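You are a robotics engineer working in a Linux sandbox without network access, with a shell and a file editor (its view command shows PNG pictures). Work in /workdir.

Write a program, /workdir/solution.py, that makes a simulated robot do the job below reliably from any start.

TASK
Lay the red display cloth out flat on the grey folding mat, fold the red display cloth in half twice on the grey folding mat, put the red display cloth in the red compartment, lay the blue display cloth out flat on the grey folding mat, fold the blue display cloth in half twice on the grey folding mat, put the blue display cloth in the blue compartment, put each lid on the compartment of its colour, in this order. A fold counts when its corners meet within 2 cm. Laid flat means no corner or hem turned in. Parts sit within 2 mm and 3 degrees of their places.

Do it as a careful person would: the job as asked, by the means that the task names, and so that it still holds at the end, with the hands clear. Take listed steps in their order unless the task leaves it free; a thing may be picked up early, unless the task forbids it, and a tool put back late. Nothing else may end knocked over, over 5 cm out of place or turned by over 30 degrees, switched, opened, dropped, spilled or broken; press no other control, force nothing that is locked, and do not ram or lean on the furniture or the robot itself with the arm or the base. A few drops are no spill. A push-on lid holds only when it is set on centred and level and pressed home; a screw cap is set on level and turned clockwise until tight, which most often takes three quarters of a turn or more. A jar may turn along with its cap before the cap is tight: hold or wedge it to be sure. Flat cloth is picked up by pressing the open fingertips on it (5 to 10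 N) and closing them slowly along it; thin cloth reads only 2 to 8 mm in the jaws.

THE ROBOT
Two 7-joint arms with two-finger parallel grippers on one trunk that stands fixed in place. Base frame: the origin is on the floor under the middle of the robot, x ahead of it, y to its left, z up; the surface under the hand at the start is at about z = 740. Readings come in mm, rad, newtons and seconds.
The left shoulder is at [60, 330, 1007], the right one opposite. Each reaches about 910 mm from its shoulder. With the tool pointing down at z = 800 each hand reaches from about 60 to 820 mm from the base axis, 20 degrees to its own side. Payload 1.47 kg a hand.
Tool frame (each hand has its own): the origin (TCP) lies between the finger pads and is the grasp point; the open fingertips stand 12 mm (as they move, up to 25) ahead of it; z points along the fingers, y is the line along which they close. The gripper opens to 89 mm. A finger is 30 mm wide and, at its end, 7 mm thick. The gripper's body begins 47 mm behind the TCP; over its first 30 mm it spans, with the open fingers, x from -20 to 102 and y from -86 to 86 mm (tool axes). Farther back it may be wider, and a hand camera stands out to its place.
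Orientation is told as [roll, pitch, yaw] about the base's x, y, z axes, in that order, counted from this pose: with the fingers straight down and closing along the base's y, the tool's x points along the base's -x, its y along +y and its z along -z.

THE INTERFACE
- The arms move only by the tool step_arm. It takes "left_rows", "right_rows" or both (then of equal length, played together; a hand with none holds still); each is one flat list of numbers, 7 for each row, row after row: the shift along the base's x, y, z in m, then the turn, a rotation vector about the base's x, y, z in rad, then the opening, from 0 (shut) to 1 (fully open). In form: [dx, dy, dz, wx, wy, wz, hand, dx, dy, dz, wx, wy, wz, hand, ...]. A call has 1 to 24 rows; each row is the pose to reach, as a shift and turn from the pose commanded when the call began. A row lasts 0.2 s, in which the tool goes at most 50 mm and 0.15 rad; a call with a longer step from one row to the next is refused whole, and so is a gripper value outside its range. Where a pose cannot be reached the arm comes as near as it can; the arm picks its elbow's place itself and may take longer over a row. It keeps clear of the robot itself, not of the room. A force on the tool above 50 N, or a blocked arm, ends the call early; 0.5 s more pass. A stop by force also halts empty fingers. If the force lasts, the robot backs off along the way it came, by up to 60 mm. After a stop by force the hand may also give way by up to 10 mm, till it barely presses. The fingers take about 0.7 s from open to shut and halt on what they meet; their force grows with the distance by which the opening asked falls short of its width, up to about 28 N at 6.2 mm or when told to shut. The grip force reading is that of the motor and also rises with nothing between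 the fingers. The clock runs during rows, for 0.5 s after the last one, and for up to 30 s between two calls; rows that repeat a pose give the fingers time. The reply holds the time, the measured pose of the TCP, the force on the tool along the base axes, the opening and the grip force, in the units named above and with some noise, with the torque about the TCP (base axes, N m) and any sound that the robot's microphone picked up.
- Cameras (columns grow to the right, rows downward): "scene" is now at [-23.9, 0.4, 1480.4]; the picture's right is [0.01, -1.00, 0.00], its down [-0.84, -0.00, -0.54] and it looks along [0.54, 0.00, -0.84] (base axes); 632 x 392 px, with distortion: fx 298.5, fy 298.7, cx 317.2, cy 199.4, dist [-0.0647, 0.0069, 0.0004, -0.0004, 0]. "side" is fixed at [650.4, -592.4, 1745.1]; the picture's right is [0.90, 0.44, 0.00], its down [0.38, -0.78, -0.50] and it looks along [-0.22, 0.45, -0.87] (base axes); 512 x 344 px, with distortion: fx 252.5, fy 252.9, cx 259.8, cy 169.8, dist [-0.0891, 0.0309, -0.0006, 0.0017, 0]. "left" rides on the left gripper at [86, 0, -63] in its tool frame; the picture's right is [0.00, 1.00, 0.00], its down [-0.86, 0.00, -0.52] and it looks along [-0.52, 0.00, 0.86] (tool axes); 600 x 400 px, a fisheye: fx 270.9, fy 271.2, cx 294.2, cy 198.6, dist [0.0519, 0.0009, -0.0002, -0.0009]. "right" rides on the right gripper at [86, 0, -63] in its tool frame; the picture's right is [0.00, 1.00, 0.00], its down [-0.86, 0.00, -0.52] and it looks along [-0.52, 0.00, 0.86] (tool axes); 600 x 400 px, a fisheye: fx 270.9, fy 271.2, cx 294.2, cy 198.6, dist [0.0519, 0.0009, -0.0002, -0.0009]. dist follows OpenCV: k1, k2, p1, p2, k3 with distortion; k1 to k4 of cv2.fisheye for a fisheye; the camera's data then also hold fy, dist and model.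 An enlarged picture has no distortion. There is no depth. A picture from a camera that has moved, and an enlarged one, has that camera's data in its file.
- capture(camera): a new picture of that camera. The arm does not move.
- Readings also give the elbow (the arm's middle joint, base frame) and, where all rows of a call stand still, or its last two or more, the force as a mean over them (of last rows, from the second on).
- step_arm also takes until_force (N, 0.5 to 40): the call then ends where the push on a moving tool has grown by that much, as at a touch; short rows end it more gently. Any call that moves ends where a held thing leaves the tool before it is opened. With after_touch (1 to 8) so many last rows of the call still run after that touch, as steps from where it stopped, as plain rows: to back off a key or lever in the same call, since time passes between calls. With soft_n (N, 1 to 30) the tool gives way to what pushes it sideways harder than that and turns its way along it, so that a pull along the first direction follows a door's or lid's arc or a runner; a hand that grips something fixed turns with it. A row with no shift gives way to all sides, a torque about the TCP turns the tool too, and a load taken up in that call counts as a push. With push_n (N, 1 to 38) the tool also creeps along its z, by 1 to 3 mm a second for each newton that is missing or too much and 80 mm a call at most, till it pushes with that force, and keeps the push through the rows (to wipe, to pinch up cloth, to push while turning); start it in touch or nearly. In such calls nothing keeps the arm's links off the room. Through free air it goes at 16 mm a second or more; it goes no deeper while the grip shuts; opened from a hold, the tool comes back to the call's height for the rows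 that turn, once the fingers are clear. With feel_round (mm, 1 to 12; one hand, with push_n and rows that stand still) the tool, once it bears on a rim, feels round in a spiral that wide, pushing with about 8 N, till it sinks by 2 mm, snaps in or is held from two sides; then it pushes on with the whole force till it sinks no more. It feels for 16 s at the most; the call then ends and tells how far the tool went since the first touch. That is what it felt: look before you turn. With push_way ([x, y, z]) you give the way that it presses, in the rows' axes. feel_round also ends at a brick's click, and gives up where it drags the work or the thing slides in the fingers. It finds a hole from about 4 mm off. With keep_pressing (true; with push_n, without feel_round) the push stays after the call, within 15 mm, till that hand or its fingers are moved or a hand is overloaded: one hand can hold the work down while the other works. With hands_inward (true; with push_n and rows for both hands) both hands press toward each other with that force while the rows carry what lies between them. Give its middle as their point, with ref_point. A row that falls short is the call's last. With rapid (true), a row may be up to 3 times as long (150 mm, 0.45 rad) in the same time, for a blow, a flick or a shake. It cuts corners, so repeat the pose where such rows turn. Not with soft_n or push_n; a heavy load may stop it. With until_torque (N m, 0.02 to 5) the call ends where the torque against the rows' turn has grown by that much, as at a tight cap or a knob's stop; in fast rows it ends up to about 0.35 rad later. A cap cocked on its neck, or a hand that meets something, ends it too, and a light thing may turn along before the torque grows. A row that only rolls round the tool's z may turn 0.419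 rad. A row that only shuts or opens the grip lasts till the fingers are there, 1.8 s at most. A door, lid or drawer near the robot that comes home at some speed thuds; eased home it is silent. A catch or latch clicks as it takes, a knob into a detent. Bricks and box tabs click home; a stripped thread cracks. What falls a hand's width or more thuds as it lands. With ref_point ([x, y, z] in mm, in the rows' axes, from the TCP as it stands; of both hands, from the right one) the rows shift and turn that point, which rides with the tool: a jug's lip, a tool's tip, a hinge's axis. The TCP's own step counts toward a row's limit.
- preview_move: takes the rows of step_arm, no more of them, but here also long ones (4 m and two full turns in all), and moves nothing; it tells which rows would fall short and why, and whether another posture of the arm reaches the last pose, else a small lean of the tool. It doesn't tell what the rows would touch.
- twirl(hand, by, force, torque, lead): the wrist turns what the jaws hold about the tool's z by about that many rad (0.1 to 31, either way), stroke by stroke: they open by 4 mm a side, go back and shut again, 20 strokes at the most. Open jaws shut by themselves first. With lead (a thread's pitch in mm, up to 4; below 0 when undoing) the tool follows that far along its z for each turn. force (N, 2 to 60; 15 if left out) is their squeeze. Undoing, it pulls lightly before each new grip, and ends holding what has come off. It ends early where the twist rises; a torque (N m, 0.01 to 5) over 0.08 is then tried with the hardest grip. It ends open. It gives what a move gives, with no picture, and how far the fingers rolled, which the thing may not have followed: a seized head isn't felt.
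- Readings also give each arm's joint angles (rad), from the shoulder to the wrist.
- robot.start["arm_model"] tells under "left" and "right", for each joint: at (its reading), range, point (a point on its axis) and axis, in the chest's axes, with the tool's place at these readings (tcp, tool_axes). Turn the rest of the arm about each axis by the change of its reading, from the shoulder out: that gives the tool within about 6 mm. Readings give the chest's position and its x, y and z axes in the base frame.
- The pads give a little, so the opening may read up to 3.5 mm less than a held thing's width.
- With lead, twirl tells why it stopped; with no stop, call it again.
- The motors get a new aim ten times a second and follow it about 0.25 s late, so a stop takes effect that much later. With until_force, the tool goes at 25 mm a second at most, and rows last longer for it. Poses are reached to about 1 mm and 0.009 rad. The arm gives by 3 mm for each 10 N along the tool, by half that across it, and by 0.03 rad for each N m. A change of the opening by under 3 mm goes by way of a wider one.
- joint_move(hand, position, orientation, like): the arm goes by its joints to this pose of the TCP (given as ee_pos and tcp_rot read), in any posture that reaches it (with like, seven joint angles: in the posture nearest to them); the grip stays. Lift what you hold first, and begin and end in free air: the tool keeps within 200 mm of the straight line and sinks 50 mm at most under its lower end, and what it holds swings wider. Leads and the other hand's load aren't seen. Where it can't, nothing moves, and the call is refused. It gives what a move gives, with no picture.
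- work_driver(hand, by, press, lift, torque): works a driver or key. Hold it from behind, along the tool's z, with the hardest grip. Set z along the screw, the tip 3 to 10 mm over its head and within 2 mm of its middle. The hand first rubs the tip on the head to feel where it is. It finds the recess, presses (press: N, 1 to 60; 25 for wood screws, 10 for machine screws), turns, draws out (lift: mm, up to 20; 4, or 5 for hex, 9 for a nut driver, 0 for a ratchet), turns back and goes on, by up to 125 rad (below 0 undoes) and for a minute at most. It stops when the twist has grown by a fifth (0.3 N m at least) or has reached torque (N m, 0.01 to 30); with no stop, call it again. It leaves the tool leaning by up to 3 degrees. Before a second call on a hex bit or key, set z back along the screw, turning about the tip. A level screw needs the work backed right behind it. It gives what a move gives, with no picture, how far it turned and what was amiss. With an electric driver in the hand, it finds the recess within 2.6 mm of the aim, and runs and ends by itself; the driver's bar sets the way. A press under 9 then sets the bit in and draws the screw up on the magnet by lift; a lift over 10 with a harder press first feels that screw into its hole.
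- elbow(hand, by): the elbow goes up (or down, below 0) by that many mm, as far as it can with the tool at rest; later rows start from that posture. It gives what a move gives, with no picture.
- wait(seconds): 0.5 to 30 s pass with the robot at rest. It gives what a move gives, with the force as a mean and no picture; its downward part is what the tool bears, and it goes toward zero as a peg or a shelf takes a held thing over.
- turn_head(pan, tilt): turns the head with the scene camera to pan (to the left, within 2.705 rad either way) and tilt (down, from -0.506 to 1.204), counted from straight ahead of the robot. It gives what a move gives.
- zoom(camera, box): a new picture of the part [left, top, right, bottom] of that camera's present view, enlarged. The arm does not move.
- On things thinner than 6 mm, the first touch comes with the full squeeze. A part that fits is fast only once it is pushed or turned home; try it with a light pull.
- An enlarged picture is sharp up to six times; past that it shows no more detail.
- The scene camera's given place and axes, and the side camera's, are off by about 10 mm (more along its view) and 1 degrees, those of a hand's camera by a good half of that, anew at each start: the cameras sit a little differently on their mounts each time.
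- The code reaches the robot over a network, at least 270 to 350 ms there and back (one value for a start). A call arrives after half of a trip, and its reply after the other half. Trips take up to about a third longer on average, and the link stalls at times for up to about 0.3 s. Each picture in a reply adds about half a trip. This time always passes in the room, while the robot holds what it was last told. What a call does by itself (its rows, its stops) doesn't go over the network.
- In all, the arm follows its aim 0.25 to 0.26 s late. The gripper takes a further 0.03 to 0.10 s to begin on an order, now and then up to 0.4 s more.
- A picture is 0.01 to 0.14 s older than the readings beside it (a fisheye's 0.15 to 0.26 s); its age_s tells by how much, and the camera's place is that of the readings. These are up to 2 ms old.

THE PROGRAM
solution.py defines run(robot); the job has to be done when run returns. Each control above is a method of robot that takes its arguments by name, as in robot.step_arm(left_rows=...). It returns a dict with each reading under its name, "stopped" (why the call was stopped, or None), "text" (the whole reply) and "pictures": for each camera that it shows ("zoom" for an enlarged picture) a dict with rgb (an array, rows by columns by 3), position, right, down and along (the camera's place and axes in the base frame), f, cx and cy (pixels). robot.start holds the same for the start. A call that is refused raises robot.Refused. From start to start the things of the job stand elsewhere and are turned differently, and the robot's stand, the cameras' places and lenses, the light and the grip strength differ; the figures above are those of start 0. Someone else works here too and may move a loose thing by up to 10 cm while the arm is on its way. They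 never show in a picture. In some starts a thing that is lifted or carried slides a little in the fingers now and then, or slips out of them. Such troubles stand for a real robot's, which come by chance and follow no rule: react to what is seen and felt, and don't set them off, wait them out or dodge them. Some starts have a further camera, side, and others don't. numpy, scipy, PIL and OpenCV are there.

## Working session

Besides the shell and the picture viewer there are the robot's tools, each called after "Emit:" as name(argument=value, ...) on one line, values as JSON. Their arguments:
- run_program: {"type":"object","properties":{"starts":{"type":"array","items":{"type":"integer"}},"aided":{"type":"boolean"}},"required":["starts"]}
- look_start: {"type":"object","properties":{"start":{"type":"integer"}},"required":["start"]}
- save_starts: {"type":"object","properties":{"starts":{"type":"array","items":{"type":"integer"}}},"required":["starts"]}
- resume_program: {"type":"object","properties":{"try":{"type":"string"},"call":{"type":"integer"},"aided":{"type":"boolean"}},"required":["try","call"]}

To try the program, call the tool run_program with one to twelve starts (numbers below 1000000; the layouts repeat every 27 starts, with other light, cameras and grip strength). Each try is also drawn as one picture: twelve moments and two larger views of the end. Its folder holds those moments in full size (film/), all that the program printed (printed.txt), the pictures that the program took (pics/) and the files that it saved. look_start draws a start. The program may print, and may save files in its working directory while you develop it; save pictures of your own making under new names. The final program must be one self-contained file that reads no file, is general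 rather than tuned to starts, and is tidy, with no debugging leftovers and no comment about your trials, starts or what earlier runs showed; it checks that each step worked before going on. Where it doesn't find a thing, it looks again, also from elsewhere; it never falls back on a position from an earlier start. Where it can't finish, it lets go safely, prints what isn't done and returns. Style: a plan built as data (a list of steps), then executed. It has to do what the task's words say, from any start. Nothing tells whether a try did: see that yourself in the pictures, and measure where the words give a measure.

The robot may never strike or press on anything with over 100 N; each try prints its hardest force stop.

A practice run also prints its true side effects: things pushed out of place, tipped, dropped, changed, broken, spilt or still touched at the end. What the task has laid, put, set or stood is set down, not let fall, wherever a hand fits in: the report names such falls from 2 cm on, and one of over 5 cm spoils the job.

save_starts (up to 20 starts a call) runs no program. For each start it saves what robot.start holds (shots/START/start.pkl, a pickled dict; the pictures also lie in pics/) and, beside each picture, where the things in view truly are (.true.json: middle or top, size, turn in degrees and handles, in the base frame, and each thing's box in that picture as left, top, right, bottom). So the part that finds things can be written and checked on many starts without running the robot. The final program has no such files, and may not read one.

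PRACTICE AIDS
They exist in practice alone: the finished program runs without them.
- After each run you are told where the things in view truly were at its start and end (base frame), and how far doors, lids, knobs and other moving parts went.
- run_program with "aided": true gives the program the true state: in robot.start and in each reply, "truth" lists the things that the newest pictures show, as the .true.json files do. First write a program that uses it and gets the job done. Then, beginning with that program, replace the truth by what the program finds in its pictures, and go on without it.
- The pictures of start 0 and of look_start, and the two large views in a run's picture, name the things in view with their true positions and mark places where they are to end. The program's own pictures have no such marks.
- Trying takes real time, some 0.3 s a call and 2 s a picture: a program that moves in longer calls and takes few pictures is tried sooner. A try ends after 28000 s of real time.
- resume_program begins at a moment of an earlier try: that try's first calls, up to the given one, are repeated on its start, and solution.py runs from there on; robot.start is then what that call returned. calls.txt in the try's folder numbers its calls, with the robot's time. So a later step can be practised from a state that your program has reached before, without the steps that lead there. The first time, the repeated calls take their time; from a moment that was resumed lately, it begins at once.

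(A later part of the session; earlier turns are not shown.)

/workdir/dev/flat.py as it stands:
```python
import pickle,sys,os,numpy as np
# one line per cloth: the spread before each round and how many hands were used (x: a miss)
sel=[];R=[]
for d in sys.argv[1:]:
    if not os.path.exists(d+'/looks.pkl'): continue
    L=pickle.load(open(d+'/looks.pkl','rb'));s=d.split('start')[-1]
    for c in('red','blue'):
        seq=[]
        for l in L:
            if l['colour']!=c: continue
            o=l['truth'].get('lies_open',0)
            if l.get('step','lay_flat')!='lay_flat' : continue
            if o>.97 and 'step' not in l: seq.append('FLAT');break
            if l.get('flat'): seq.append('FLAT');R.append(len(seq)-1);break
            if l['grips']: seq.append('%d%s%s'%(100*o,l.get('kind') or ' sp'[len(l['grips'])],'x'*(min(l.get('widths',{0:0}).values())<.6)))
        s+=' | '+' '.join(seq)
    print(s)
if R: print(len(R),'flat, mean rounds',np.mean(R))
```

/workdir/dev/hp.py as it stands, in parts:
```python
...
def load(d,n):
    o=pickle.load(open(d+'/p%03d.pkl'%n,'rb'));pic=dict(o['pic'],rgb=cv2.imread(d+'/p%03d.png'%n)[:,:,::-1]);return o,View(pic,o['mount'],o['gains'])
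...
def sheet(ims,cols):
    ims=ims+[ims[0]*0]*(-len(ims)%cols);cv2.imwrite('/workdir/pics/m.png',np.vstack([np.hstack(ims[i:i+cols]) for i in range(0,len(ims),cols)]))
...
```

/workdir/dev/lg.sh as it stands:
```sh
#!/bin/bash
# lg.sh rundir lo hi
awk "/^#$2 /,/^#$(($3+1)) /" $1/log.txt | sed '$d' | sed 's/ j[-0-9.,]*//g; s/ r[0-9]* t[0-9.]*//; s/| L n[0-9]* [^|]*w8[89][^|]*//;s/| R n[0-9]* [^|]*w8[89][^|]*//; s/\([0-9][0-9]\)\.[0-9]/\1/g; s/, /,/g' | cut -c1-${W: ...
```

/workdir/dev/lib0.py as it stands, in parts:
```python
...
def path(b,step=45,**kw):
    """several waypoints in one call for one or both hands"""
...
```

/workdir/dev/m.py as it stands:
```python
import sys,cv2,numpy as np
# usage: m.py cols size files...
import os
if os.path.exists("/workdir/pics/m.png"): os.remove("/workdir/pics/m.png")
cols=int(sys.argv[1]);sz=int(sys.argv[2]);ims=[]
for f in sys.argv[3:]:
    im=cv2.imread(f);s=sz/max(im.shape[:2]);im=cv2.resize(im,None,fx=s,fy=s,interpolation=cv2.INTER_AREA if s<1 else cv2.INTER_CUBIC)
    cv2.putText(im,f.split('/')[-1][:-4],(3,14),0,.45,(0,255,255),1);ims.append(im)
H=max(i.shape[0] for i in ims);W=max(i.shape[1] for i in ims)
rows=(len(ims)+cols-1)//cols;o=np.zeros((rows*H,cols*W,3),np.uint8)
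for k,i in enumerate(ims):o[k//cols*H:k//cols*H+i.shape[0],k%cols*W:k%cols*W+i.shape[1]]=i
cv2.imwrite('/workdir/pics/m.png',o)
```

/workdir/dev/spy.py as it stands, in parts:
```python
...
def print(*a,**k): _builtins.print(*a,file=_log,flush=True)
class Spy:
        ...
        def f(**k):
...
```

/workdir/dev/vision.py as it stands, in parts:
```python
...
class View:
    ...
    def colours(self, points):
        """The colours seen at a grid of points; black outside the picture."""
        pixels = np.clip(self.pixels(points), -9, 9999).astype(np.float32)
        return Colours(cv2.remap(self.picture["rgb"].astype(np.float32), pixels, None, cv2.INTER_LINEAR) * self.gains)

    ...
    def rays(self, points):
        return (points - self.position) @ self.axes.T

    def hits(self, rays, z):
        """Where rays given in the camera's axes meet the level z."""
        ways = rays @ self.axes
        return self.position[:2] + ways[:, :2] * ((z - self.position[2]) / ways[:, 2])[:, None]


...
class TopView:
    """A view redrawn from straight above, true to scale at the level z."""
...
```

Emit:
run_program(starts=[1,2,3,6,8,12,13,14,16,17,18,22], aided=true)

```text
start 1: the program ran to its end; ended at 1207 s after 392 calls; force stops 0; side effects: display cloth blue is still touched; picture: runs/041_start1/film.png
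truly, at the start (base frame, mm): red display cloth middle [380.0, 241.0, 761.0], its own corners [[408.0, 240.0, 741.0], [431.0, 178.0, 755.0], [381.0, 147.0, 741.0], [429.0, 313.0, 741.0]], 20% lying open; grey folding mat top [490.0, -64.0, 742.0], turned -90.0 degrees; red compartment top [387.0, -347.0, 746.0], turned -90.0 degrees; blue display cloth middle [625.0, 241.0, 758.0], its own corners [[593.0, 259.0, 743.0], [595.0, 328.0, 754.0], [597.0, 331.0, 743.0], [695.0, 175.0, 742.0]], 27% lying open; blue compartment top [563.0, -347.0, 746.0], turned -90.0 degrees; red box lid middle [632.0, -575.0, 756.0], turned 83.0 degrees; blue box lid middle [403.0, -572.0, 756.0], turned -116.0 degrees; cloth box middle [475.0, -347.0, 762.0], turned -90.0 degrees
truly, at the end (base frame, mm): red display cloth middle [388.0, -346.0, 751.0], its own corners [[456.0, -287.0, 756.0], [451.0, -288.0, 753.0], [454.0, -291.0, 747.0], [444.0, -296.0, 766.0]], 26% lying open; grey folding mat top [490.0, -64.0, 742.0], turned -90.0 degrees; red compartment top [387.0, -347.0, 746.0], turned -90.0 degrees; blue display cloth middle [414.0, -69.0, 752.0], its own corners [[465.0, -124.0, 746.0], [377.0, 76.0, 774.0], [544.0, -19.0, 743.0], [395.0, -113.0, 755.0]], 42% lying open; blue compartment top [563.0, -347.0, 746.0], turned -90.0 degrees; red box lid middle [632.0, -575.0, 756.0], turned 83.0 degrees; blue box lid middle [403.0, -572.0, 756.0], turned -116.0 degrees; cloth box middle [475.0, -347.0, 762.0], turned -90.0 degrees

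start 2: the program ran to its end; ended at 1162 s after 356 calls; force stops 0; side effects: none; picture: runs/041_start2/film.png
truly, at the start (base frame, mm): red display cloth middle [585.0, 423.0, 760.0], its own corners [[606.0, 408.0, 741.0], [622.0, 351.0, 760.0], [584.0, 317.0, 741.0], [546.0, 505.0, 741.0]], 21% lying open; grey folding mat top [640.0, 86.0, 742.0], turned -90.0 degrees; red compartment top [537.0, -197.0, 746.0], turned -90.0 degrees; blue display cloth middle [784.0, 397.0, 758.0], its own corners [[757.0, 434.0, 742.0], [774.0, 485.0, 758.0], [900.0, 467.0, 741.0], [766.0, 307.0, 742.0]], 31% lying open; blue compartment top [713.0, -197.0, 746.0], turned -90.0 degrees; red box lid middle [824.0, -422.0, 756.0], turned -76.0 degrees; blue box lid middle [568.0, -455.0, 756.0], turned -102.0 degrees; cloth box middle [625.0, -197.0, 762.0], turned -90.0 degrees
truly, at the end (base frame, mm): red display cloth middle [601.0, 79.0, 744.0], its own corners [[470.0, -48.0, 743.0], [488.0, 195.0, 743.0], [731.0, 206.0, 743.0], [721.0, -48.0, 749.0]], 97% lying open; grey folding mat top [640.0, 86.0, 742.0], turned -90.0 degrees; red compartment top [537.0, -197.0, 746.0], turned -90.0 degrees; blue display cloth middle [784.0, 397.0, 758.0], its own corners [[757.0, 434.0, 742.0], [774.0, 485.0, 758.0], [900.0, 467.0, 741.0], [766.0, 307.0, 742.0]], 31% lying open; blue compartment top [713.0, -197.0, 746.0], turned -90.0 degrees; red box lid middle [824.0, -422.0, 756.0], turned -76.0 degrees; blue box lid middle [568.0, -455.0, 756.0], turned -102.0 degrees; cloth box middle [625.0, -197.0, 762.0], turned -90.0 degrees

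start 3: the program ran to its end; ended at 1276 s after 400 calls; force stops 0; side effects: display cloth red is still touched; picture: runs/041_start3/film.png
truly, at the start (base frame, mm): red display cloth middle [576.0, 318.0, 758.0], its own corners [[615.0, 292.0, 742.0], [563.0, 242.0, 741.0], [526.0, 226.0, 741.0], [557.0, 434.0, 742.0]], 32% lying open; grey folding mat top [640.0, 36.0, 742.0], turned -90.0 degrees; red compartment top [537.0, -247.0, 746.0], turned -90.0 degrees; blue display cloth middle [762.0, 299.0, 765.0], its own corners [[738.0, 319.0, 741.0], [751.0, 379.0, 761.0], [799.0, 397.0, 741.0], [715.0, 245.0, 796.0]], 17% lying open; blue compartment top [713.0, -247.0, 746.0], turned -90.0 degrees; red box lid middle [779.0, -524.0, 756.0], turned -88.0 degrees; blue box lid middle [535.0, -494.0, 756.0], turned -101.0 degrees; cloth box middle [625.0, -247.0, 762.0], turned -90.0 degrees
truly, at the end (base frame, mm): red display cloth middle [519.0, 76.0, 753.0], its own corners [[495.0, -105.0, 776.0], [598.0, 85.0, 763.0], [490.0, 263.0, 763.0], [622.0, 76.0, 749.0]], 37% lying open; grey folding mat top [640.0, 36.0, 742.0], turned -90.0 degrees; red compartment top [537.0, -247.0, 746.0], turned -90.0 degrees; blue display cloth middle [762.0, 299.0, 765.0], its own corners [[738.0, 319.0, 741.0], [751.0, 379.0, 761.0], [799.0, 397.0, 741.0], [715.0, 245.0, 796.0]], 17% lying open; blue compartment top [713.0, -247.0, 746.0], turned -90.0 degrees; red box lid middle [779.0, -524.0, 756.0], turned -88.0 degrees; blue box lid middle [535.0, -494.0, 756.0], turned -101.0 degrees; cloth box middle [625.0, -247.0, 762.0], turned -90.0 degrees

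start 6: the program ran to its end; ended at 588 s after 229 calls; force stops 0; side effects: none; picture: runs/041_start6/film.png
truly, at the start (base frame, mm): red display cloth middle [502.0, 316.0, 763.0], its own corners [[526.0, 314.0, 742.0], [557.0, 274.0, 752.0], [484.0, 218.0, 741.0], [514.0, 385.0, 811.0]], 17% lying open; grey folding mat top [590.0, 36.0, 742.0], turned -90.0 degrees; red compartment top [487.0, -247.0, 746.0], turned -90.0 degrees; blue display cloth middle [655.0, 340.0, 757.0], its own corners [[626.0, 366.0, 741.0], [628.0, 425.0, 755.0], [673.0, 426.0, 749.0], [633.0, 243.0, 755.0]], 26% lying open; blue compartment top [663.0, -247.0, 746.0], turned -90.0 degrees; red box lid middle [741.0, -482.0, 756.0], turned 63.0 degrees; blue box lid middle [488.0, -485.0, 756.0], turned -117.0 degrees; cloth box middle [575.0, -247.0, 762.0], turned -90.0 degrees
truly, at the end (base frame, mm): red display cloth middle [481.0, -251.0, 751.0], its own corners [[532.0, -184.0, 747.0], [536.0, -184.0, 756.0], [533.0, -176.0, 756.0], [525.0, -191.0, 758.0]], 26% lying open; grey folding mat top [590.0, 36.0, 742.0], turned -90.0 degrees; red compartment top [487.0, -247.0, 746.0], turned -90.0 degrees; blue display cloth middle [661.0, -244.0, 751.0], its own corners [[724.0, -180.0, 754.0], [704.0, -199.0, 754.0], [720.0, -184.0, 748.0], [723.0, -183.0, 752.0]], 26% lying open; blue compartment top [663.0, -247.0, 746.0], turned -90.0 degrees; red box lid middle [486.0, -246.0, 794.0], turned 90.0 degrees; blue box lid middle [662.0, -247.0, 794.0], turned -90.0 degrees; cloth box middle [575.0, -247.0, 762.0], turned -90.0 degrees

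start 8: the program ran to its end; ended at 1163 s after 395 calls; force stops 0; side effects: none; picture: runs/041_start8/film.png
truly, at the start (base frame, mm): red display cloth middle [420.0, 334.0, 761.0], its own corners [[449.0, 319.0, 741.0], [434.0, 247.0, 756.0], [401.0, 236.0, 741.0], [439.0, 408.0, 762.0]], 19% lying open; grey folding mat top [540.0, -14.0, 742.0], turned -90.0 degrees; red compartment top [437.0, -297.0, 746.0], turned -90.0 degrees; blue display cloth middle [668.0, 295.0, 758.0], its own corners [[646.0, 317.0, 741.0], [655.0, 373.0, 747.0], [772.0, 362.0, 741.0], [613.0, 233.0, 745.0]], 24% lying open; blue compartment top [613.0, -297.0, 746.0], turned -90.0 degrees; red box lid middle [806.0, -534.0, 756.0], turned -162.0 degrees; blue box lid middle [564.0, -531.0, 756.0], turned 160.0 degrees; cloth box middle [525.0, -297.0, 762.0], turned -90.0 degrees
truly, at the end (base frame, mm): red display cloth middle [537.0, -38.0, 746.0], its own corners [[593.0, 85.0, 759.0], [577.0, -161.0, 760.0], [593.0, -168.0, 743.0], [602.0, 83.0, 748.0]], 49% lying open; grey folding mat top [540.0, -14.0, 742.0], turned -90.0 degrees; red compartment top [437.0, -297.0, 746.0], turned -90.0 degrees; blue display cloth middle [668.0, 295.0, 758.0], its own corners [[646.0, 317.0, 741.0], [655.0, 373.0, 747.0], [772.0, 362.0, 741.0], [613.0, 233.0, 745.0]], 24% lying open; blue compartment top [613.0, -297.0, 746.0], turned -90.0 degrees; red box lid middle [806.0, -534.0, 756.0], turned -162.0 degrees; blue box lid middle [564.0, -531.0, 756.0], turned 160.0 degrees; cloth box middle [525.0, -297.0, 762.0], turned -90.0 degrees

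start 12: the program ran to its end; ended at 1259 s after 402 calls; force stops 0; side effects: none; picture: runs/041_start12/film.png
truly, at the start (base frame, mm): red display cloth middle [513.0, 293.0, 756.0], its own corners [[529.0, 293.0, 742.0], [522.0, 239.0, 741.0], [473.0, 188.0, 741.0], [581.0, 354.0, 760.0]], 28% lying open; grey folding mat top [540.0, -14.0, 742.0], turned -90.0 degrees; red compartment top [437.0, -297.0, 746.0], turned -90.0 degrees; blue display cloth middle [613.0, 294.0, 760.0], its own corners [[590.0, 311.0, 741.0], [587.0, 373.0, 762.0], [635.0, 382.0, 741.0], [531.0, 275.0, 768.0]], 23% lying open; blue compartment top [613.0, -297.0, 746.0], turned -90.0 degrees; red box lid middle [723.0, -538.0, 756.0], turned -145.0 degrees; blue box lid middle [469.0, -505.0, 756.0], turned -87.0 degrees; cloth box middle [525.0, -297.0, 762.0], turned -90.0 degrees
truly, at the end (base frame, mm): red display cloth middle [433.0, -301.0, 751.0], its own corners [[499.0, -245.0, 757.0], [494.0, -236.0, 752.0], [490.0, -238.0, 747.0], [479.0, -239.0, 748.0]], 26% lying open; grey folding mat top [540.0, -14.0, 742.0], turned -90.0 degrees; red compartment top [437.0, -297.0, 746.0], turned -90.0 degrees; blue display cloth middle [544.0, 75.0, 747.0], its own corners [[611.0, 133.0, 744.0], [604.0, 132.0, 758.0], [603.0, 132.0, 744.0], [606.0, 116.0, 746.0]], 26% lying open; blue compartment top [613.0, -297.0, 746.0], turned -90.0 degrees; red box lid middle [723.0, -538.0, 756.0], turned -145.0 degrees; blue box lid middle [469.0, -505.0, 756.0], turned -87.0 degrees; cloth box middle [525.0, -297.0, 762.0], turned -90.0 degrees

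start 13: the program ran to its end; ended at 613 s after 226 calls; force stops 0; side effects: display cloth red is still touched; picture: runs/041_start13/film.png
truly, at the start (base frame, mm): red display cloth middle [338.0, 441.0, 758.0], its own corners [[365.0, 408.0, 742.0], [362.0, 349.0, 763.0], [270.0, 352.0, 741.0], [387.0, 505.0, 770.0]], 25% lying open; grey folding mat top [440.0, 86.0, 742.0], turned -90.0 degrees; red compartment top [337.0, -197.0, 746.0], turned -90.0 degrees; blue display cloth middle [533.0, 361.0, 759.0], its own corners [[490.0, 376.0, 741.0], [501.0, 442.0, 751.0], [634.0, 409.0, 741.0], [497.0, 300.0, 772.0]], 25% lying open; blue compartment top [513.0, -197.0, 746.0], turned -90.0 degrees; red box lid middle [587.0, -450.0, 756.0], turned -159.0 degrees; blue box lid middle [343.0, -453.0, 756.0], turned -101.0 degrees; cloth box middle [425.0, -197.0, 762.0], turned -90.0 degrees
truly, at the end (base frame, mm): red display cloth middle [483.0, -355.0, 803.0], its own corners [[460.0, -394.0, 937.0], [464.0, -406.0, 741.0], [519.0, -368.0, 756.0], [519.0, -395.0, 753.0]], 14% lying open; grey folding mat top [440.0, 86.0, 742.0], turned -90.0 degrees; red compartment top [337.0, -197.0, 746.0], turned -90.0 degrees; blue display cloth middle [533.0, 361.0, 759.0], its own corners [[490.0, 376.0, 741.0], [501.0, 442.0, 751.0], [634.0, 409.0, 741.0], [497.0, 300.0, 772.0]], 25% lying open; blue compartment top [513.0, -197.0, 746.0], turned -90.0 degrees; red box lid middle [587.0, -450.0, 756.0], turned -159.0 degrees; blue box lid middle [343.0, -453.0, 756.0], turned -101.0 degrees; cloth box middle [425.0, -197.0, 762.0], turned -90.0 degrees

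start 14: the program ran to its end; ended at 1238 s after 371 calls; force stops 0; side effects: display cloth red is still touched; picture: runs/041_start14/film.png
truly, at the start (base frame, mm): red display cloth middle [364.0, 158.0, 758.0], its own corners [[410.0, 174.0, 743.0], [441.0, 124.0, 753.0], [321.0, 41.0, 744.0], [348.0, 232.0, 761.0]], 27% lying open; grey folding mat top [440.0, -114.0, 742.0], turned -90.0 degrees; red compartment top [337.0, -397.0, 746.0], turned -90.0 degrees; blue display cloth middle [606.0, 197.0, 759.0], its own corners [[587.0, 214.0, 742.0], [613.0, 260.0, 742.0], [709.0, 243.0, 743.0], [636.0, 126.0, 741.0]], 22% lying open; blue compartment top [513.0, -397.0, 746.0], turned -90.0 degrees; red box lid middle [589.0, -642.0, 756.0], turned -169.0 degrees; blue box lid middle [351.0, -633.0, 756.0], turned -167.0 degrees; cloth box middle [425.0, -397.0, 762.0], turned -90.0 degrees
truly, at the end (base frame, mm): red display cloth middle [538.0, -42.0, 747.0], its own corners [[609.0, 3.0, 761.0], [601.0, 3.0, 743.0], [599.0, 4.0, 745.0], [610.0, 11.0, 748.0]], 25% lying open; grey folding mat top [440.0, -114.0, 742.0], turned -90.0 degrees; red compartment top [337.0, -397.0, 746.0], turned -90.0 degrees; blue display cloth middle [606.0, 197.0, 759.0], its own corners [[587.0, 214.0, 742.0], [613.0, 260.0, 742.0], [709.0, 243.0, 743.0], [636.0, 126.0, 741.0]], 22% lying open; blue compartment top [513.0, -397.0, 746.0], turned -90.0 degrees; red box lid middle [589.0, -642.0, 756.0], turned -169.0 degrees; blue box lid middle [351.0, -633.0, 756.0], turned -167.0 degrees; cloth box middle [425.0, -397.0, 762.0], turned -90.0 degrees

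start 16: the program ran to its end; ended at 1299 s after 410 calls; force stops 0; side effects: display cloth red is still touched; picture: runs/041_start16/film.png
truly, at the start (base frame, mm): red display cloth middle [462.0, 241.0, 759.0], its own corners [[509.0, 236.0, 741.0], [540.0, 183.0, 757.0], [453.0, 124.0, 741.0], [427.0, 334.0, 741.0]], 28% lying open; grey folding mat top [590.0, -64.0, 742.0], turned -90.0 degrees; red compartment top [487.0, -347.0, 746.0], turned -90.0 degrees; blue display cloth middle [649.0, 244.0, 758.0], its own corners [[614.0, 265.0, 742.0], [635.0, 327.0, 758.0], [721.0, 331.0, 745.0], [661.0, 171.0, 741.0]], 26% lying open; blue compartment top [663.0, -347.0, 746.0], turned -90.0 degrees; red box lid middle [779.0, -602.0, 756.0], turned 19.0 degrees; blue box lid middle [484.0, -591.0, 756.0], turned -32.0 degrees
truly, at the end (base frame, mm): red display cloth middle [542.0, -52.0, 918.0], its own corners [[541.0, 74.0, 800.0], [544.0, 62.0, 1026.0], [542.0, -177.0, 1040.0], [538.0, -157.0, 803.0]], 9% lying open; grey folding mat top [590.0, -64.0, 742.0], turned -90.0 degrees; red compartment top [487.0, -347.0, 746.0], turned -90.0 degrees; blue display cloth middle [649.0, 244.0, 758.0], its own corners [[614.0, 265.0, 742.0], [635.0, 327.0, 758.0], [721.0, 331.0, 745.0], [661.0, 171.0, 741.0]], 26% lying open; blue compartment top [663.0, -347.0, 746.0], turned -90.0 degrees; red box lid middle [779.0, -602.0, 756.0], turned 19.0 degrees; blue box lid middle [484.0, -591.0, 756.0], turned -32.0 degrees; cloth box middle [575.0, -347.0, 762.0], turned -90.0 degrees

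start 17: the program ran to its end; ended at 1248 s after 399 calls; force stops 0; side effects: none; picture: runs/041_start17/film.png
truly, at the start (base frame, mm): red display cloth middle [357.0, 250.0, 757.0], its own corners [[415.0, 264.0, 743.0], [439.0, 208.0, 741.0], [390.0, 131.0, 761.0], [260.0, 303.0, 741.0]], 37% lying open; grey folding mat top [490.0, -14.0, 742.0], turned -90.0 degrees; red compartment top [387.0, -297.0, 746.0], turned -90.0 degrees; blue display cloth middle [639.0, 256.0, 759.0], its own corners [[607.0, 273.0, 741.0], [618.0, 333.0, 754.0], [672.0, 357.0, 763.0], [559.0, 261.0, 741.0]], 25% lying open; blue compartment top [563.0, -297.0, 746.0], turned -90.0 degrees; red box lid middle [736.0, -549.0, 756.0], turned 4.0 degrees; blue box lid middle [399.0, -511.0, 756.0], turned 92.0 degrees
truly, at the end (base frame, mm): red display cloth middle [390.0, -305.0, 752.0], its own corners [[457.0, -250.0, 753.0], [444.0, -244.0, 759.0], [454.0, -245.0, 751.0], [444.0, -243.0, 751.0]], 25% lying open; grey folding mat top [490.0, -14.0, 742.0], turned -90.0 degrees; red compartment top [387.0, -297.0, 746.0], turned -90.0 degrees; blue display cloth middle [479.0, -1.0, 744.0], its own corners [[357.0, -134.0, 753.0], [351.0, 121.0, 743.0], [603.0, 131.0, 748.0], [607.0, -123.0, 743.0]], 97% lying open; blue compartment top [563.0, -297.0, 746.0], turned -90.0 degrees; red box lid middle [736.0, -549.0, 756.0], turned 4.0 degrees; blue box lid middle [399.0, -511.0, 756.0], turned 92.0 degrees; cloth box middle [475.0, -297.0, 762.0], turned -90.0 degrees

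start 18: the program ran to its end; ended at 1174 s after 377 calls; force stops 0; side effects: none; picture: runs/041_start18/film.png
truly, at the start (base frame, mm): red display cloth middle [462.0, 351.0, 759.0], its own corners [[506.0, 355.0, 741.0], [528.0, 284.0, 757.0], [473.0, 246.0, 745.0], [397.0, 425.0, 741.0]], 26% lying open; grey folding mat top [540.0, 86.0, 742.0], turned -90.0 degrees; red compartment top [437.0, -197.0, 746.0], turned -90.0 degrees; blue display cloth middle [688.0, 412.0, 762.0], its own corners [[668.0, 452.0, 743.0], [703.0, 501.0, 751.0], [792.0, 429.0, 746.0], [609.0, 372.0, 741.0]], 24% lying open; blue compartment top [613.0, -197.0, 746.0], turned -90.0 degrees; red box lid middle [737.0, -422.0, 756.0], turned 176.0 degrees; blue box lid middle [501.0, -450.0, 756.0], turned 88.0 degrees; cloth box middle [525.0, -197.0, 762.0], turned -90.0 degrees
truly, at the end (base frame, mm): red display cloth middle [497.0, 69.0, 744.0], its own corners [[377.0, 201.0, 743.0], [377.0, -42.0, 754.0], [616.0, -65.0, 746.0], [611.0, 168.0, 752.0]], 95% lying open; grey folding mat top [540.0, 86.0, 742.0], turned -90.0 degrees; red compartment top [437.0, -197.0, 746.0], turned -90.0 degrees; blue display cloth middle [688.0, 412.0, 762.0], its own corners [[668.0, 452.0, 743.0], [703.0, 501.0, 751.0], [792.0, 429.0, 746.0], [609.0, 372.0, 741.0]], 24% lying open; blue compartment top [613.0, -197.0, 746.0], turned -90.0 degrees; red box lid middle [737.0, -422.0, 756.0], turned 176.0 degrees; blue box lid middle [501.0, -450.0, 756.0], turned 88.0 degrees; cloth box middle [525.0, -197.0, 762.0], turned -90.0 degrees

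start 22: the program ran to its end; ended at 1211 s after 400 calls; force stops 0; side effects: display cloth blue is still touched; picture: runs/041_start22/film.png
truly, at the start (base frame, mm): red display cloth middle [437.0, 264.0, 757.0], its own corners [[451.0, 260.0, 742.0], [477.0, 213.0, 748.0], [414.0, 140.0, 745.0], [514.0, 341.0, 741.0]], 28% lying open; grey folding mat top [490.0, -14.0, 742.0], turned -90.0 degrees; red compartment top [387.0, -297.0, 746.0], turned -90.0 degrees; blue display cloth middle [594.0, 302.0, 762.0], its own corners [[572.0, 318.0, 742.0], [572.0, 380.0, 757.0], [615.0, 408.0, 742.0], [553.0, 237.0, 768.0]], 19% lying open; blue compartment top [563.0, -297.0, 746.0], turned -90.0 degrees; red box lid middle [694.0, -547.0, 756.0], turned 107.0 degrees; blue box lid middle [452.0, -535.0, 756.0], turned -114.0 degrees; cloth box middle [475.0, -297.0, 762.0], turned -90.0 degrees
truly, at the end (base frame, mm): red display cloth middle [383.0, -299.0, 751.0], its own corners [[436.0, -231.0, 748.0], [445.0, -249.0, 767.0], [449.0, -238.0, 752.0], [433.0, -231.0, 749.0]], 27% lying open; grey folding mat top [490.0, -14.0, 742.0], turned -90.0 degrees; red compartment top [387.0, -297.0, 746.0], turned -90.0 degrees; blue display cloth middle [411.0, -28.0, 749.0], its own corners [[381.0, 93.0, 751.0], [388.0, 85.0, 744.0], [459.0, -24.0, 755.0], [463.0, -28.0, 752.0]], 32% lying open; blue compartment top [563.0, -297.0, 746.0], turned -90.0 degrees; red box lid middle [694.0, -547.0, 756.0], turned 107.0 degrees; blue box lid middle [452.0, -535.0, 756.0], turned -114.0 degrees; cloth box middle [475.0, -297.0, 762.0], turned -90.0 degrees
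```

```bash
cd /workdir; cat > dev/story.py <<'E'
import sys,re,numpy as np
from scipy.spatial.distance import pdist
short={'the cloth is not in the fingers':'miss','the hem has bunched up in the fingers':'BUNCH'}
for d in sys.argv[1:]:
    print(d.split('start')[-1],end=':');order=None;n=0;lay=True
    for l in open(d+'/log.txt'):
        if l[0]=='#': n=int(l.split()[0][1:])
        if l.startswith('   CLOTH'):
            sides=l[l.index('sides')+6:l.index('cut')].replace('.','')
            if '[[' in l: last=np.array(eval(l[l.index('[['):]))
        if l.startswith('Done: lay'): order=[np.argmax(last[:,:2]@v) for v in((1,1),(-1,1),(-1,-1),(1,-1))];print('\n  %s%d'%(l.split()[3][0],n),end=' ');lay=False;seen=0
        off=lambda c:'|'.join('%d,%d,%d'%tuple(c[i]-c[0]) for i in(1,2,3))
        if l.startswith('   GAP'):
            _,col,who,z,g,s,c=eval(l[7:]);last=np.array(c);c=last[order]
            if who=='half1': print('R%.0f(%d,%d,%d)'%(g,*c[2]-c[3]),end=' ')
            elif who=='half2': print('L%.0f(%d,%d,%d)'%(g,*c[1]-c[0]),end=' ')
            else: seen+=1;print('%s%.0f:%.0f/%.0f'%('B' if z>745 else 'M',g,pdist(c[:,:2]).max(),pdist(c).max())+('[%s]'%off(c) if seen!=2 else ''),end=' ')
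        if l.startswith('Trying') and not(lay and 'not in the' in l): t=l[14:].strip()[:-1];print('<%s>'%short.get(t,t[:60]),end=' ')
        if l.startswith('Could'):
            t=l.split(': ',1)[1].strip();lay=True;c=last[order] if order else None
            print('X%d'%n,'' if 'apart' in t else 'half %s R(%d,%d,%d) L(%d,%d,%d)'%(sides,*c[2]-c[3],*c[1]-c[0]) if 'in half' in t else 'four '+sides+off(c) if 'in four' in t else t[:70],end=' ')
        if l.startswith('Done: put'): print('OK',end=' ')
        if re.match(r'\w*Error|Not done',l): print(l.strip()[:60],end=' ')
    print()
E
python3 dev/story.py runs/041*; python3 dev/flat.py runs/041* | tail -1
```

```text
1:
  r67 R2(2,4,11) L5(4,1,13) <BUNCH> <BUNCH> M15:25/27[8,0,10|-9,-3,3|14,-12,14] M16:26/28 B27:27/28[5,-6,8|-9,-14,1|17,-20,9] X140  
  r198 X211 half [135 273 125 266]  R(22,15,5) L(-10,15,11) 
  r256 <miss> X264 the red cloth no longer lies ready for it. 
  r316 R13(11,7,7) L8(-9,1,16) M2:7/19[0,1,4|5,5,5|0,4,19] M3:6/19 B11:15/22[-3,3,6|2,4,9|-10,-5,19] OK 
12:
  r75 R4(7,2,12) L9(4,-6,10) M13:15/15[4,-5,2|8,9,1|3,-3,9] M11:16/16 B20:21/21[3,-8,5|5,4,7|5,-17,9] X130  
  r186 R17(11,14,9) L2(13,-4,4) M20:17/19[13,0,3|6,-1,3|-2,-7,12] X213  
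  r279 R13(6,10,6) L14(10,-4,-1) M8:20/20[11,-2,0|19,6,0|17,2,11] M10:21/23 B13:21/23[11,1,-1|15,3,4|20,-6,9] OK 
  b372 R16(9,10,11) L12(3,-11,11) M6:18/20[3,-16,2|8,1,0|1,0,13] 
13:
  r78 R4(-4,3,0) L3(-8,-4,9) M17:16/16[-7,-1,3|-7,4,2|2,-9,3] X105  X186 the red cloth is not to be seen as a whole. X197 the red cloth is not to be seen as a whole. X210 the red cloth is not to be seen. X224 the red cloth is not to be seen. Not done: lay the red cloth out flat on the mat. Not done: fold the red cloth in half. Not done: fold the red cloth in half again. Not done: put the red cloth in the red compartment. Not done: lay the blue cloth out flat on the mat. Not done: fold the blue cloth in half. Not done: fold the blue cloth in half again. Not done: put the blue cloth in the blue compartment. Not done: put the red lid on the red compartment. Not done: put the blue lid on the blue compartment. 
14:
  r65 R20(15,9,2) L4(9,0,5) X78  
  r135 R2(0,4,1) L6(-5,1,4) <BUNCH> X175 four [180 159 166 174] -53,-11,0|-3,23,6|30,118,9 
  r240 R11(4,8,-3) L10(-13,1,2) X269 four [145 160 132 135] -13,4,1|-11,7,7|30,-63,-4 
  r325 R6(2,8,4) L4(-3,2,8) <BUNCH> M6:12/19[-2,0,2|7,8,5|5,1,18] M10:13/19 
16:
  r165 R9(1,11,7) L2(-1,-3,1) <BUNCH> X204 four [142 154 149 116] -1,-3,2|3,3,5|14,53,7 
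  r276 R1(9,7,8) L3(-1,-2,3) X304 four [131 150 135 137] -2,-2,2|-14,26,-1|-12,-4,20 
17:
  r66 R6(-7,5,0) L3(-3,1,1) M12:10/11[-2,2,1|-4,1,8|4,-5,7] M12:10/11 B16:18/18[-2,-2,2|-12,-8,9|5,-15,8] X119  
  r206 R10(-6,9,-4) L4(9,-2,5) <BUNCH> M14:13/14[8,-2,1|-3,5,6|2,0,1] M14:12/14 B9:15/16[10,-2,0|0,-1,8|13,-7,2] OK <miss> 
  b313 R4(-7,5,3) L8(-6,4,2) <BUNCH> X336 the blue cloth no longer lies ready for it. 
18:
  r63 R19(13,10,0) L2(3,-3,4) X76  
  r148 R3(2,-1,5) L2(-22,-8,5) M2:30/31[-21,-8,4|0,14,-2|0,11,3] M16:30/31 B20:31/32[-23,-11,5|-7,16,-2|-7,0,13] X200  X360 the red cloth does not come flat. 
2:
  r71 X86 half [136 265 138 260]  R(29,13,6) L(21,5,13) 
  r166 R2(-6,7,16) L3(-5,7,1) M3:9/12[-5,7,1|-1,6,2|-2,3,11] M7:9/13 B20:21/23[-2,9,1|0,7,5|9,-9,11] X220  
  r276 R9(3,8,8) L3(0,5,3) X304 four [135 134 148 128] 1,5,2|3,10,2|18,6,14 
22:
  r66 R4(1,6,1) L4(-6,3,14) M18:17/19[-2,2,11|-12,12,9|-8,1,8] X93  
  r145 R2(1,1,1) L4(-12,-2,14) X172 four [133 146 131 138] -4,-2,5|-10,19,3|0,1,5 
  r220 R7(5,6,10) L2(-4,-2,1) M5:15/21[-4,-1,2|-14,-1,3|0,-6,18] M16:23/26 B20:22/28[-3,0,1|13,-7,4|9,-18,19] OK <miss> 
  b337 R1(10,7,7) L4(7,-4,4) M6:27/28[7,-2,0|0,24,6|-6,21,9] M6:27/28 X389 the blue cloth does not lie folded in its compartment. 
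3:
  r117 R13(8,10,0) L4(6,3,11) M14:15/25[9,0,5|5,-4,21|8,-13,20] M15:17/27 B19:25/32[10,-1,5|3,-7,21|13,-21,21] X173  
  r216 X229 half [136 263 128 266]  R(17,11,1) L(5,4,12) 
  r336 R5(2,8,2) L3(10,2,9) X365 four [137 135 156 134] 9,4,4|3,2,4|32,-14,17 
6:
  r55 R2(9,4,10) L2(3,-2,14) M12:14/16[7,-4,9|4,7,3|-3,-5,11] M15:15/17 B13:17/17[3,0,9|0,8,9|-8,-7,11] OK 
  b138 R6(10,7,9) L2(3,-1,14) M4:21/21[10,2,3|13,8,4|-6,0,7] M7:19/19 B12:28/28[3,1,4|4,4,6|-16,-15,6] OK OK OK 
8:<a move ended early: stopped in row 8 (left hand): the held t> 
  r98 R4(-4,7,1) L4(-1,2,12) M3:24/24[4,5,3|5,23,3|8,20,5] X131 four [131 143 134 138] 4,5,3|5,24,3|10,21,5 
  r177 R2(4,-6,7) L2(13,-9,8) M19:17/19[14,-9,9|5,3,2|8,-12,10] X204  
  r277 R2(12,7,12) L4(1,-3,1) X306 four [150 181 129 147] 1,-3,2|-10,3,4|26,-111,2 
  r386 
16 flat, mean rounds 4.25
```

```bash
cd /workdir; W=170 dev/lg.sh runs/041_start8 299 306;  W=170 dev/lg.sh runs/041_start14 167 175; grep -n "CLOTH" runs/041_start13/log.txt | sed 's/, /,/g' | cut -c1-190 | tail -3; W=170 dev/lg.sh runs/041_start13 160 172
```

```text
#299 stroke<fold_over  | L n9 [530,74,802] F[0,0,1] w4.5 g0
#300 stroke<fold_over  | L n22 [528,112,798] F[0,0,1] w68 g0
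#301 stroke<quarter  | L n6 [546,95,803] F[0,1,0] w4.9 g0
#302 stroke<quarter  | L n22 [573,124,797] F[-1,0,-1] w67 g0
#303 look_down<see_cloth  
#304 look_down<see_cloth zoom['left']
#305 look_down<see_cloth  
#306 look_down<see_cloth zoom['left']
   CLOTH red spread 0.34 sides [150. 181. 129. 147.] cut [14. 16.  4.  2.] TRUE 0.32 765 [[583,139,747],[619,25,745],[593,136,743],[594,133,745]]
Could not fold the red cloth in half again: the red cloth does not lie in four.
#167 release<fold_over  | R n6 [509,30,828] F[0,0,0] w19 g0
#168 stroke<fold_over  | R n9 [517,-55,801] F[0,0,-1] w3.5 g0
#169 stroke<fold_over  | R n22 [514,-14,797] F[0,0,0] w72 g0
#170 stroke<quarter  | R n6 [533,-28,803] F[0,-1,0] w3.2 g0
#171 stroke<quarter  | R n22 [557,3.0,798] F[0,0,0] w67 g0
#172 look_down<see_cloth  
#173 look_down<see_cloth zoom['right']
#174 look_down<see_cloth  
#175 look_down<see_cloth zoom['left']
   CLOTH red spread 0.42 sides [180. 159. 166. 174.] cut [23. 20.  3. 17.] TRUE 0.39 814 [[558,54,749],[508,20,743],[561,31,743],[591,149,752]]
Could not fold the red cloth in half again: the red cloth does not lie in four.
181:   CLOTH red spread 0.36 sides [ 93. 225. 144. 207.] cut [24. 18. 17.  9.] TRUE 0.34 775.0 [[382,195,743],[346,98,745],[360,27,754],[418,189,743]]
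190:   CLOTH red spread 0.34 sides [159. 179. 148. 136.] cut [16. 21. 21.  4.] TRUE 0.32 792.0 [[360,179,743],[381,-16,755],[315,78,743],[388,68,770]]
199:   CLOTH red spread 0.47 sides [ 15. 324.  84. 339.] cut [10. 18. 17. 17.] TRUE 0.47 765.0 [[384,-20,755],[357,198,762],[471,291,741],[362,109,750]]
#160 look_down<see_cloth  
#161 look_down<see_cloth zoom['left']
   CLOTH red spread 0.34 sides [159. 179. 148. 136.] cut [16. 21. 21.  4.] TRUE 0.32 792 [[360,179,743],[381,-16,755],[315,78,743],[388,68,770]]
#162 pinch<lay_flat  | L n8 [375,167,787] F[0,0,0] w32 g0 
#163 pinch<lay_flat  | L n17 [379,181,768] F[-1,-2,8] w3.4 g3
#164 pinch<lay_flat  | L n2 [375,177,787] F[-1,1,-1] w2.3 g28
#165 drag_out<lay_flat  | L n12 [374,345,1141] F[0,1,0] w2.3 g28 
#166 drag_out<lay_flat  | L n13 [398,-10,777] F[0,0,0] w2.3 g28
#167 release<drag_out  | L n6 [397,-21,816] F[1,0,0] w16 g0
#168 look_down<see_cloth  
#169 look_down<see_cloth zoom['left']
   CLOTH red spread 0.47 sides [ 15. 324.  84. 339.] cut [10. 18. 17. 17.] TRUE 0.47 765 [[384,-20,755],[357,198,762],[471,291,741],[362,109,750]]
#170 pinch<lay_flat  | L n13 [429,245,787] F[0,0,0] w32 g0 | R n13 [387,-16,786] F[0,0,0] w31 g0
#171 pinch<lay_flat  | L n17 [423,252,769] F[3,-4,8] w6.8 g13 | R n17 [375,-16,767] F[2,1,6] w6.2 g18
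#172 pinch<lay_flat  | L n2 [422,251,788] F[-1,0,-1] w2.1 g28 | R n2 [377,-17,787] F[-1,0,0] w2.7 g9
```

```bash
cd /workdir; W=170 dev/lg.sh runs/041_start13 173 182;grep -n "zoom\['right\|capture\['right\|scene" runs/041_start13/log.txt | tail -4 | cut -c1-60; ls runs/041_start8/film | head -30; python3 dev/m.py 4 400 runs/041_start8/p304.png runs/041_start14/p173.png runs/041_start16/p202.png runs/041_start3/p365.png $(ls runs/041_start13/film/*right* | tail -1) runs/041_start14/p269.png runs/041_start8/p126.png runs/041_start22/p172.png
```

```text
#173 spread_out<lay_flat  | L n12 [472,206,1048] F[1,0,-1] w2.1 g28 | R n12 [474,-57,1046] F[0,1,0] w2.7 g8
#174 spread_out<lay_flat [2.5] | L n12 [471,232,1047] F[0,-3,1] w2.1 g28 | R n12 [475,-84,1047] F[0,2,0] w2.7 g8 !! stopped in row 9 (left hand): the force on the tool ch
#175 spread_out<lay_flat  | L n18 [369,257,782] F[1,-1,0] w2.1 g28 | R n18 [370,-50,781] F[-1,2,0] w2.7 g9
#176 release<spread_out  | L n6 [357,256,822] F[0,0,0] w16 g0 | R n6 [360,-52,821] F[0,1,0] w16 g0
#177 look_down<see_cloth  
#178 look_down<see_cloth zoom['left']
#179 clear_view<search_cloth  
#180 head_views<overviews capture['scene']
#181 look_down<see_cloth  
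#182 look_down<see_cloth zoom['right']
247:#214 head_views<overviews capture['scene'] r1091 t
253:#220 head_views<overviews capture['scene'] r1114 t
255:#222 head_views<overviews capture['scene'] r1119 t
257:#224 head_views<overviews capture['scene'] r1125 t
00_0s.png
01_41s.png
02_73s.png
03_141s.png
04_208s.png
05_295s.png
06_396s.png
07_552s.png
08_727s.png
09_900s.png
10_1010s.png
11_1163s.pngls: cannot access 'runs/041_start13/film/*right*': No such file or directory
[ WARN:0@0.078] global loadsave.cpp:275 findDecoder imread_('runs/041_start8/p126.png'): can't open/read file: check file path/integrity
Traceback (most recent call last):
  File "/workdir/dev/m.py", line 7, in <module>
    im=cv2.imread(f);s=sz/max(im.shape[:2]);im=cv2.resize(im,None,fx=s,fy=s,interpolation=cv2.INTER_AREA if s<1 else cv2.INTER_CUBIC)
                              ^^^^^^^^
AttributeError: 'NoneType' object has no attribute 'shape'
```

```bash
cd /workdir; python3 dev/m.py 5 340 runs/041_start8/p304.png runs/041_start14/p173.png runs/041_start16/p204.png runs/041_start3/p365.png runs/041_start14/p269.png runs/041_start8/p131.png runs/041_start22/p172.png runs/041_start2/p304.png runs/041_start16/p304.png runs/041_start13/p182.png
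```

```text
(no output)
```

View /workdir/pics/m.png

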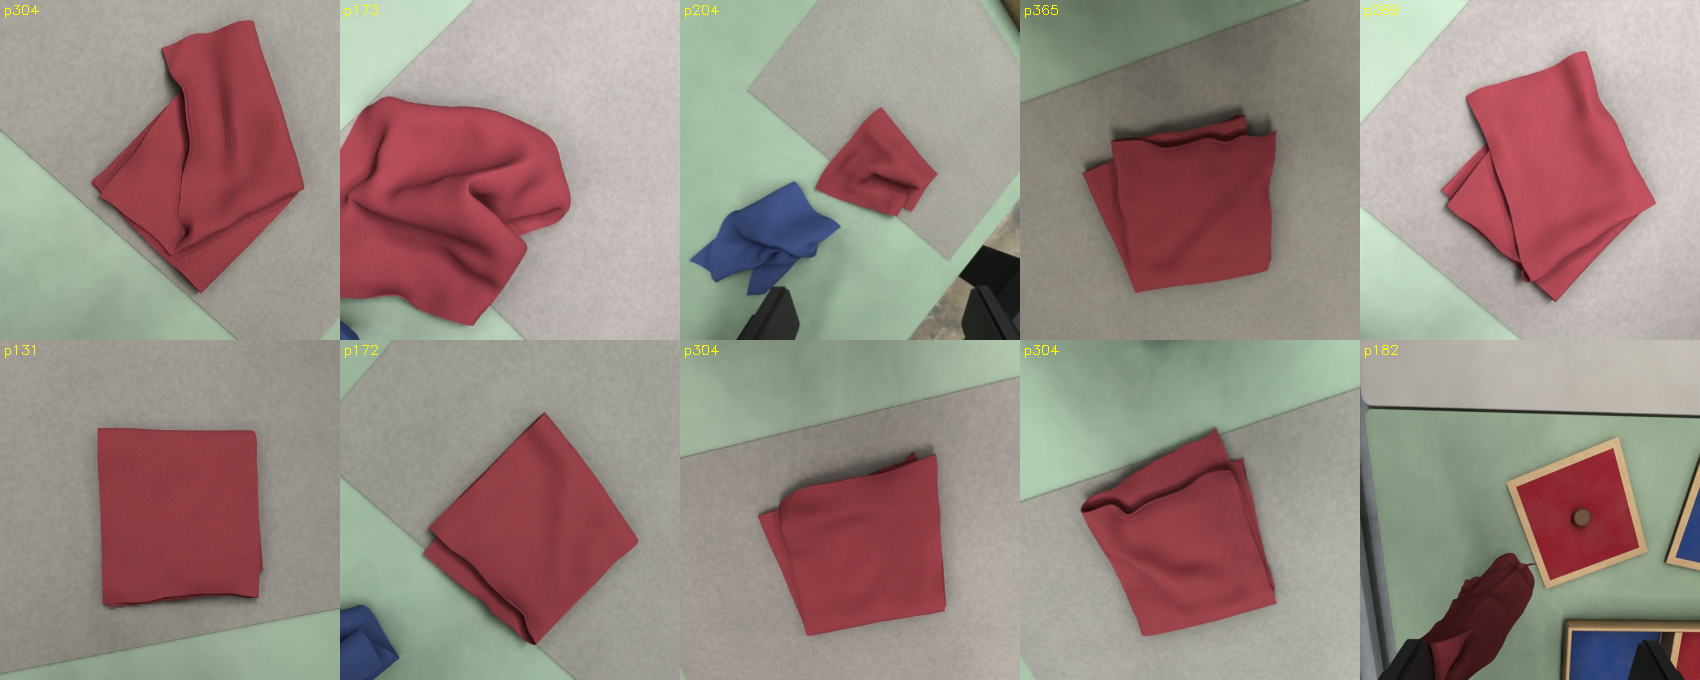

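```bash
cd /workdir; cat > dev/f3.py <<'E'
import numpy as np,sys,re
rows=[]
for d in sys.argv[1:]:
    var='';s='';w=0
    off=lambda c:'%-25s'%'|'.join('%d,%d,%d'%tuple(c[i]-c[0]) for i in(2,3))
    for l in open(d+'/log.txt'):
        if l.startswith('   CLOTH') and '[[' in l:
            last=np.array(eval(l[l.index('[['):]))
            if s: rows.append((var,w,'%3s%s %s w%4.1f %s%s F%s'%(d.split('start')[-1],l.split()[1][0],var,w,s,off(last[order]),F)))
            s='';F=[];w=0
        if l.startswith('Done: lay'): order=[np.argmax(last[:,:2]@v) for v in((1,1),(-1,1),(-1,-1),(1,-1))]
        if l.startswith('   VARIANT'): var=l.split()[1]
        if 'pinch<fold_over' in l and not w: w=min([float(x[1:]) for x in l.split() if x[0]=='w' and x[1].isdigit() and float(x[1:])<15] or [0])
        if ' stroke<' in l and ' n16 ' in l: F.append(int(re.search(r'F\[.*?,.*?,(.*?)\]',l)[1]))
        if l.startswith('   SNAP'):
            t=eval(l[8:])
            if t[0] in('rel','fold4'): s+=off(np.array(t[3])[order])
for r in sorted(rows): print(r[2].replace(', ',','))
E
python3 dev/f3.py runs/040*
```

```text
 26b a55 w 3.7 -4,7,4|-5,-1,13          -2,9,2|-2,3,16           -1,9,1|-1,11,10           F[4,5]
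 15r a55 w 3.8 32,-7,4|34,-22,18        34,-9,3|35,-19,14        34,-9,4|36,-19,11         F[5,4]
  4r a55 w 4.3 -4,-6,14|0,-21,22        -4,-5,9|3,-18,15         -3,-3,8|4,-16,11          F[4,2]
  5r a55 w 4.5 -9,2,15|-8,-16,22        -7,3,11|-7,-13,21        -7,4,7|-3,-12,16          F[7,5]
 19b a55 w 4.8 -18,-9,20|-12,-16,21     -19,-1,15|-7,-11,8       -19,-1,14|-5,-11,6        F[3,5]
  7r a55 w 6.0 0,-2,15|4,-24,24         1,-1,12|5,-21,20         2,-1,11|6,-20,19          F[3,4]
 20r a55 w 7.0 -7,-5,14|-9,-23,27       -6,-4,8|-6,-18,22        -6,-3,6|-3,-17,18         F[4,3]
  0b a55 w 7.9 -10,2,3|-13,-14,17       -10,3,2|-8,-21,16        -10,3,2|-6,-18,14         F[3,6]
  4b a55 w 8.7 -3,-3,13|-7,-10,8        -3,0,7|-13,-6,3          -1,2,4|-7,-5,2            F[4,5]
 10r a55 w 9.9 -10,-4,17|-9,-20,21      -9,-1,13|-7,-16,18       -8,0,12|-6,-13,16         F[4,4]
 21r a55 w 9.9 -14,-14,14|0,-24,22      -13,-14,14|-1,-25,22     -14,-14,13|0,-23,17       F[4,4]
 11r a70 w 3.1 -9,6,7|-19,-10,6         -8,6,7|-6,-14,9          -8,6,5|-5,-10,8           F[4,3]
  7b a70 w 3.5 -8,-1,2|-2,-13,11        -6,-1,3|-1,-14,8         -6,0,4|0,-14,8            F[3,3]
 20b a70 w 3.5 -15,4,15|-11,-2,14       -13,5,11|-9,1,11         -12,6,8|-9,3,9            F[5,5]
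  0r a70 w 3.6 -14,3,6|-21,-11,22       -14,4,6|-19,-5,16        -13,4,6|-17,-5,16         F[5,3]
  5b a70 w 4.2 -10,3,3|-7,-13,4         -9,4,3|-7,-13,5          -9,4,2|-6,-13,4           F[5,4]
 26r a70 w 4.9 -26,-11,33|-18,-35,27    -30,23,0|-21,26,1        -29,24,0|-20,26,0         F[6,4]
 10r a70 w 6.8 -6,-5,4|-10,-11,21       -6,-5,3|-10,-13,21       0,-2,2|34,-12,5           F[3,2]
 19r a70 w 6.8 -12,4,13|-7,-8,20        -11,5,12|-7,-4,17        -11,5,11|-6,-1,15         F[2,4]
  9r a70 w 9.5 -26,-32,24|33,-82,1      -25,1,20|30,-58,0        -15,7,21|27,-38,2         F[4,4]
  4b a70 w10.4 22,-10,21|49,-121,2      18,-14,24|36,-111,5      24,-10,15|36,-112,6       F[4,5]
```

```bash
cd /workdir; cat > dev/gt.py <<'E'
import sys;sys.path.insert(0,'dev')
from hp import *
# tiles of the gap measurements that were too low by more than argv[1]
ims=[]
for d in sys.argv[2:]:
    for l in open(d+'/log.txt'):
        if l.startswith('   GAP'):
            n,col,who,z,g,s,c=eval(l[7:]);c=np.array(c)
            if who[:4]=='half': c=c[np.argsort(c[:,1])][:2] if who=='half1' else c[np.argsort(c[:,1])][2:]
            t=pdist(c[:,:2]).max()
            if t<17 or t-g<float(sys.argv[1]) or (who=='stow' and z<745): continue
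            o,v=load(d,n);mid=c[:,:2].mean(0)-[15,0];half=50;size=220;gr=2*half/size;tv=TopView(v,mid,half,z,gr)
            im=tv.colours.rgb[:size,:size,::-1];m=np.median(im[tv.colours.shows[col][:size,:size]].max(-1));im=np.clip(255*(im/m*.85)**2,0,255).astype(np.uint8).copy()
            for p,q in zip(v.hits(v.rays(c),z),c): cv2.circle(im,tuple(int(x) for x in (p-mid+half)/gr),1,(0,255,0) if q[2]<c[:,2].max() else (0,255,255),-1)
            im=np.ascontiguousarray(im.transpose(1,0,2)[::-1,::-1]);cv2.putText(im,'%s:%d %s %.0f/%.0f %s'%(d[-2:],n,who[:5],g,t,(v.position-c.mean(0)).astype(int)[:2]),(2,214),0,.38,(0,255,255),1);ims.append(im)
sheet(ims[:21],7)
E
python3 dev/gt.py 7 runs/041*; python3 -c "
import pickle;s=pickle.load(open('shots/0/start.pkl','rb'));print(s['arm_model']['right']['range'])"
```

```text
[[-3.05433, 3.05433], [-2.02458, 2.05949], [-3.05433, 3.05433], [-0.05236, 3.15905], [-3.05433, 3.05433], [-1.65806, 3.10669], [-3.05433, 3.05433]]
```

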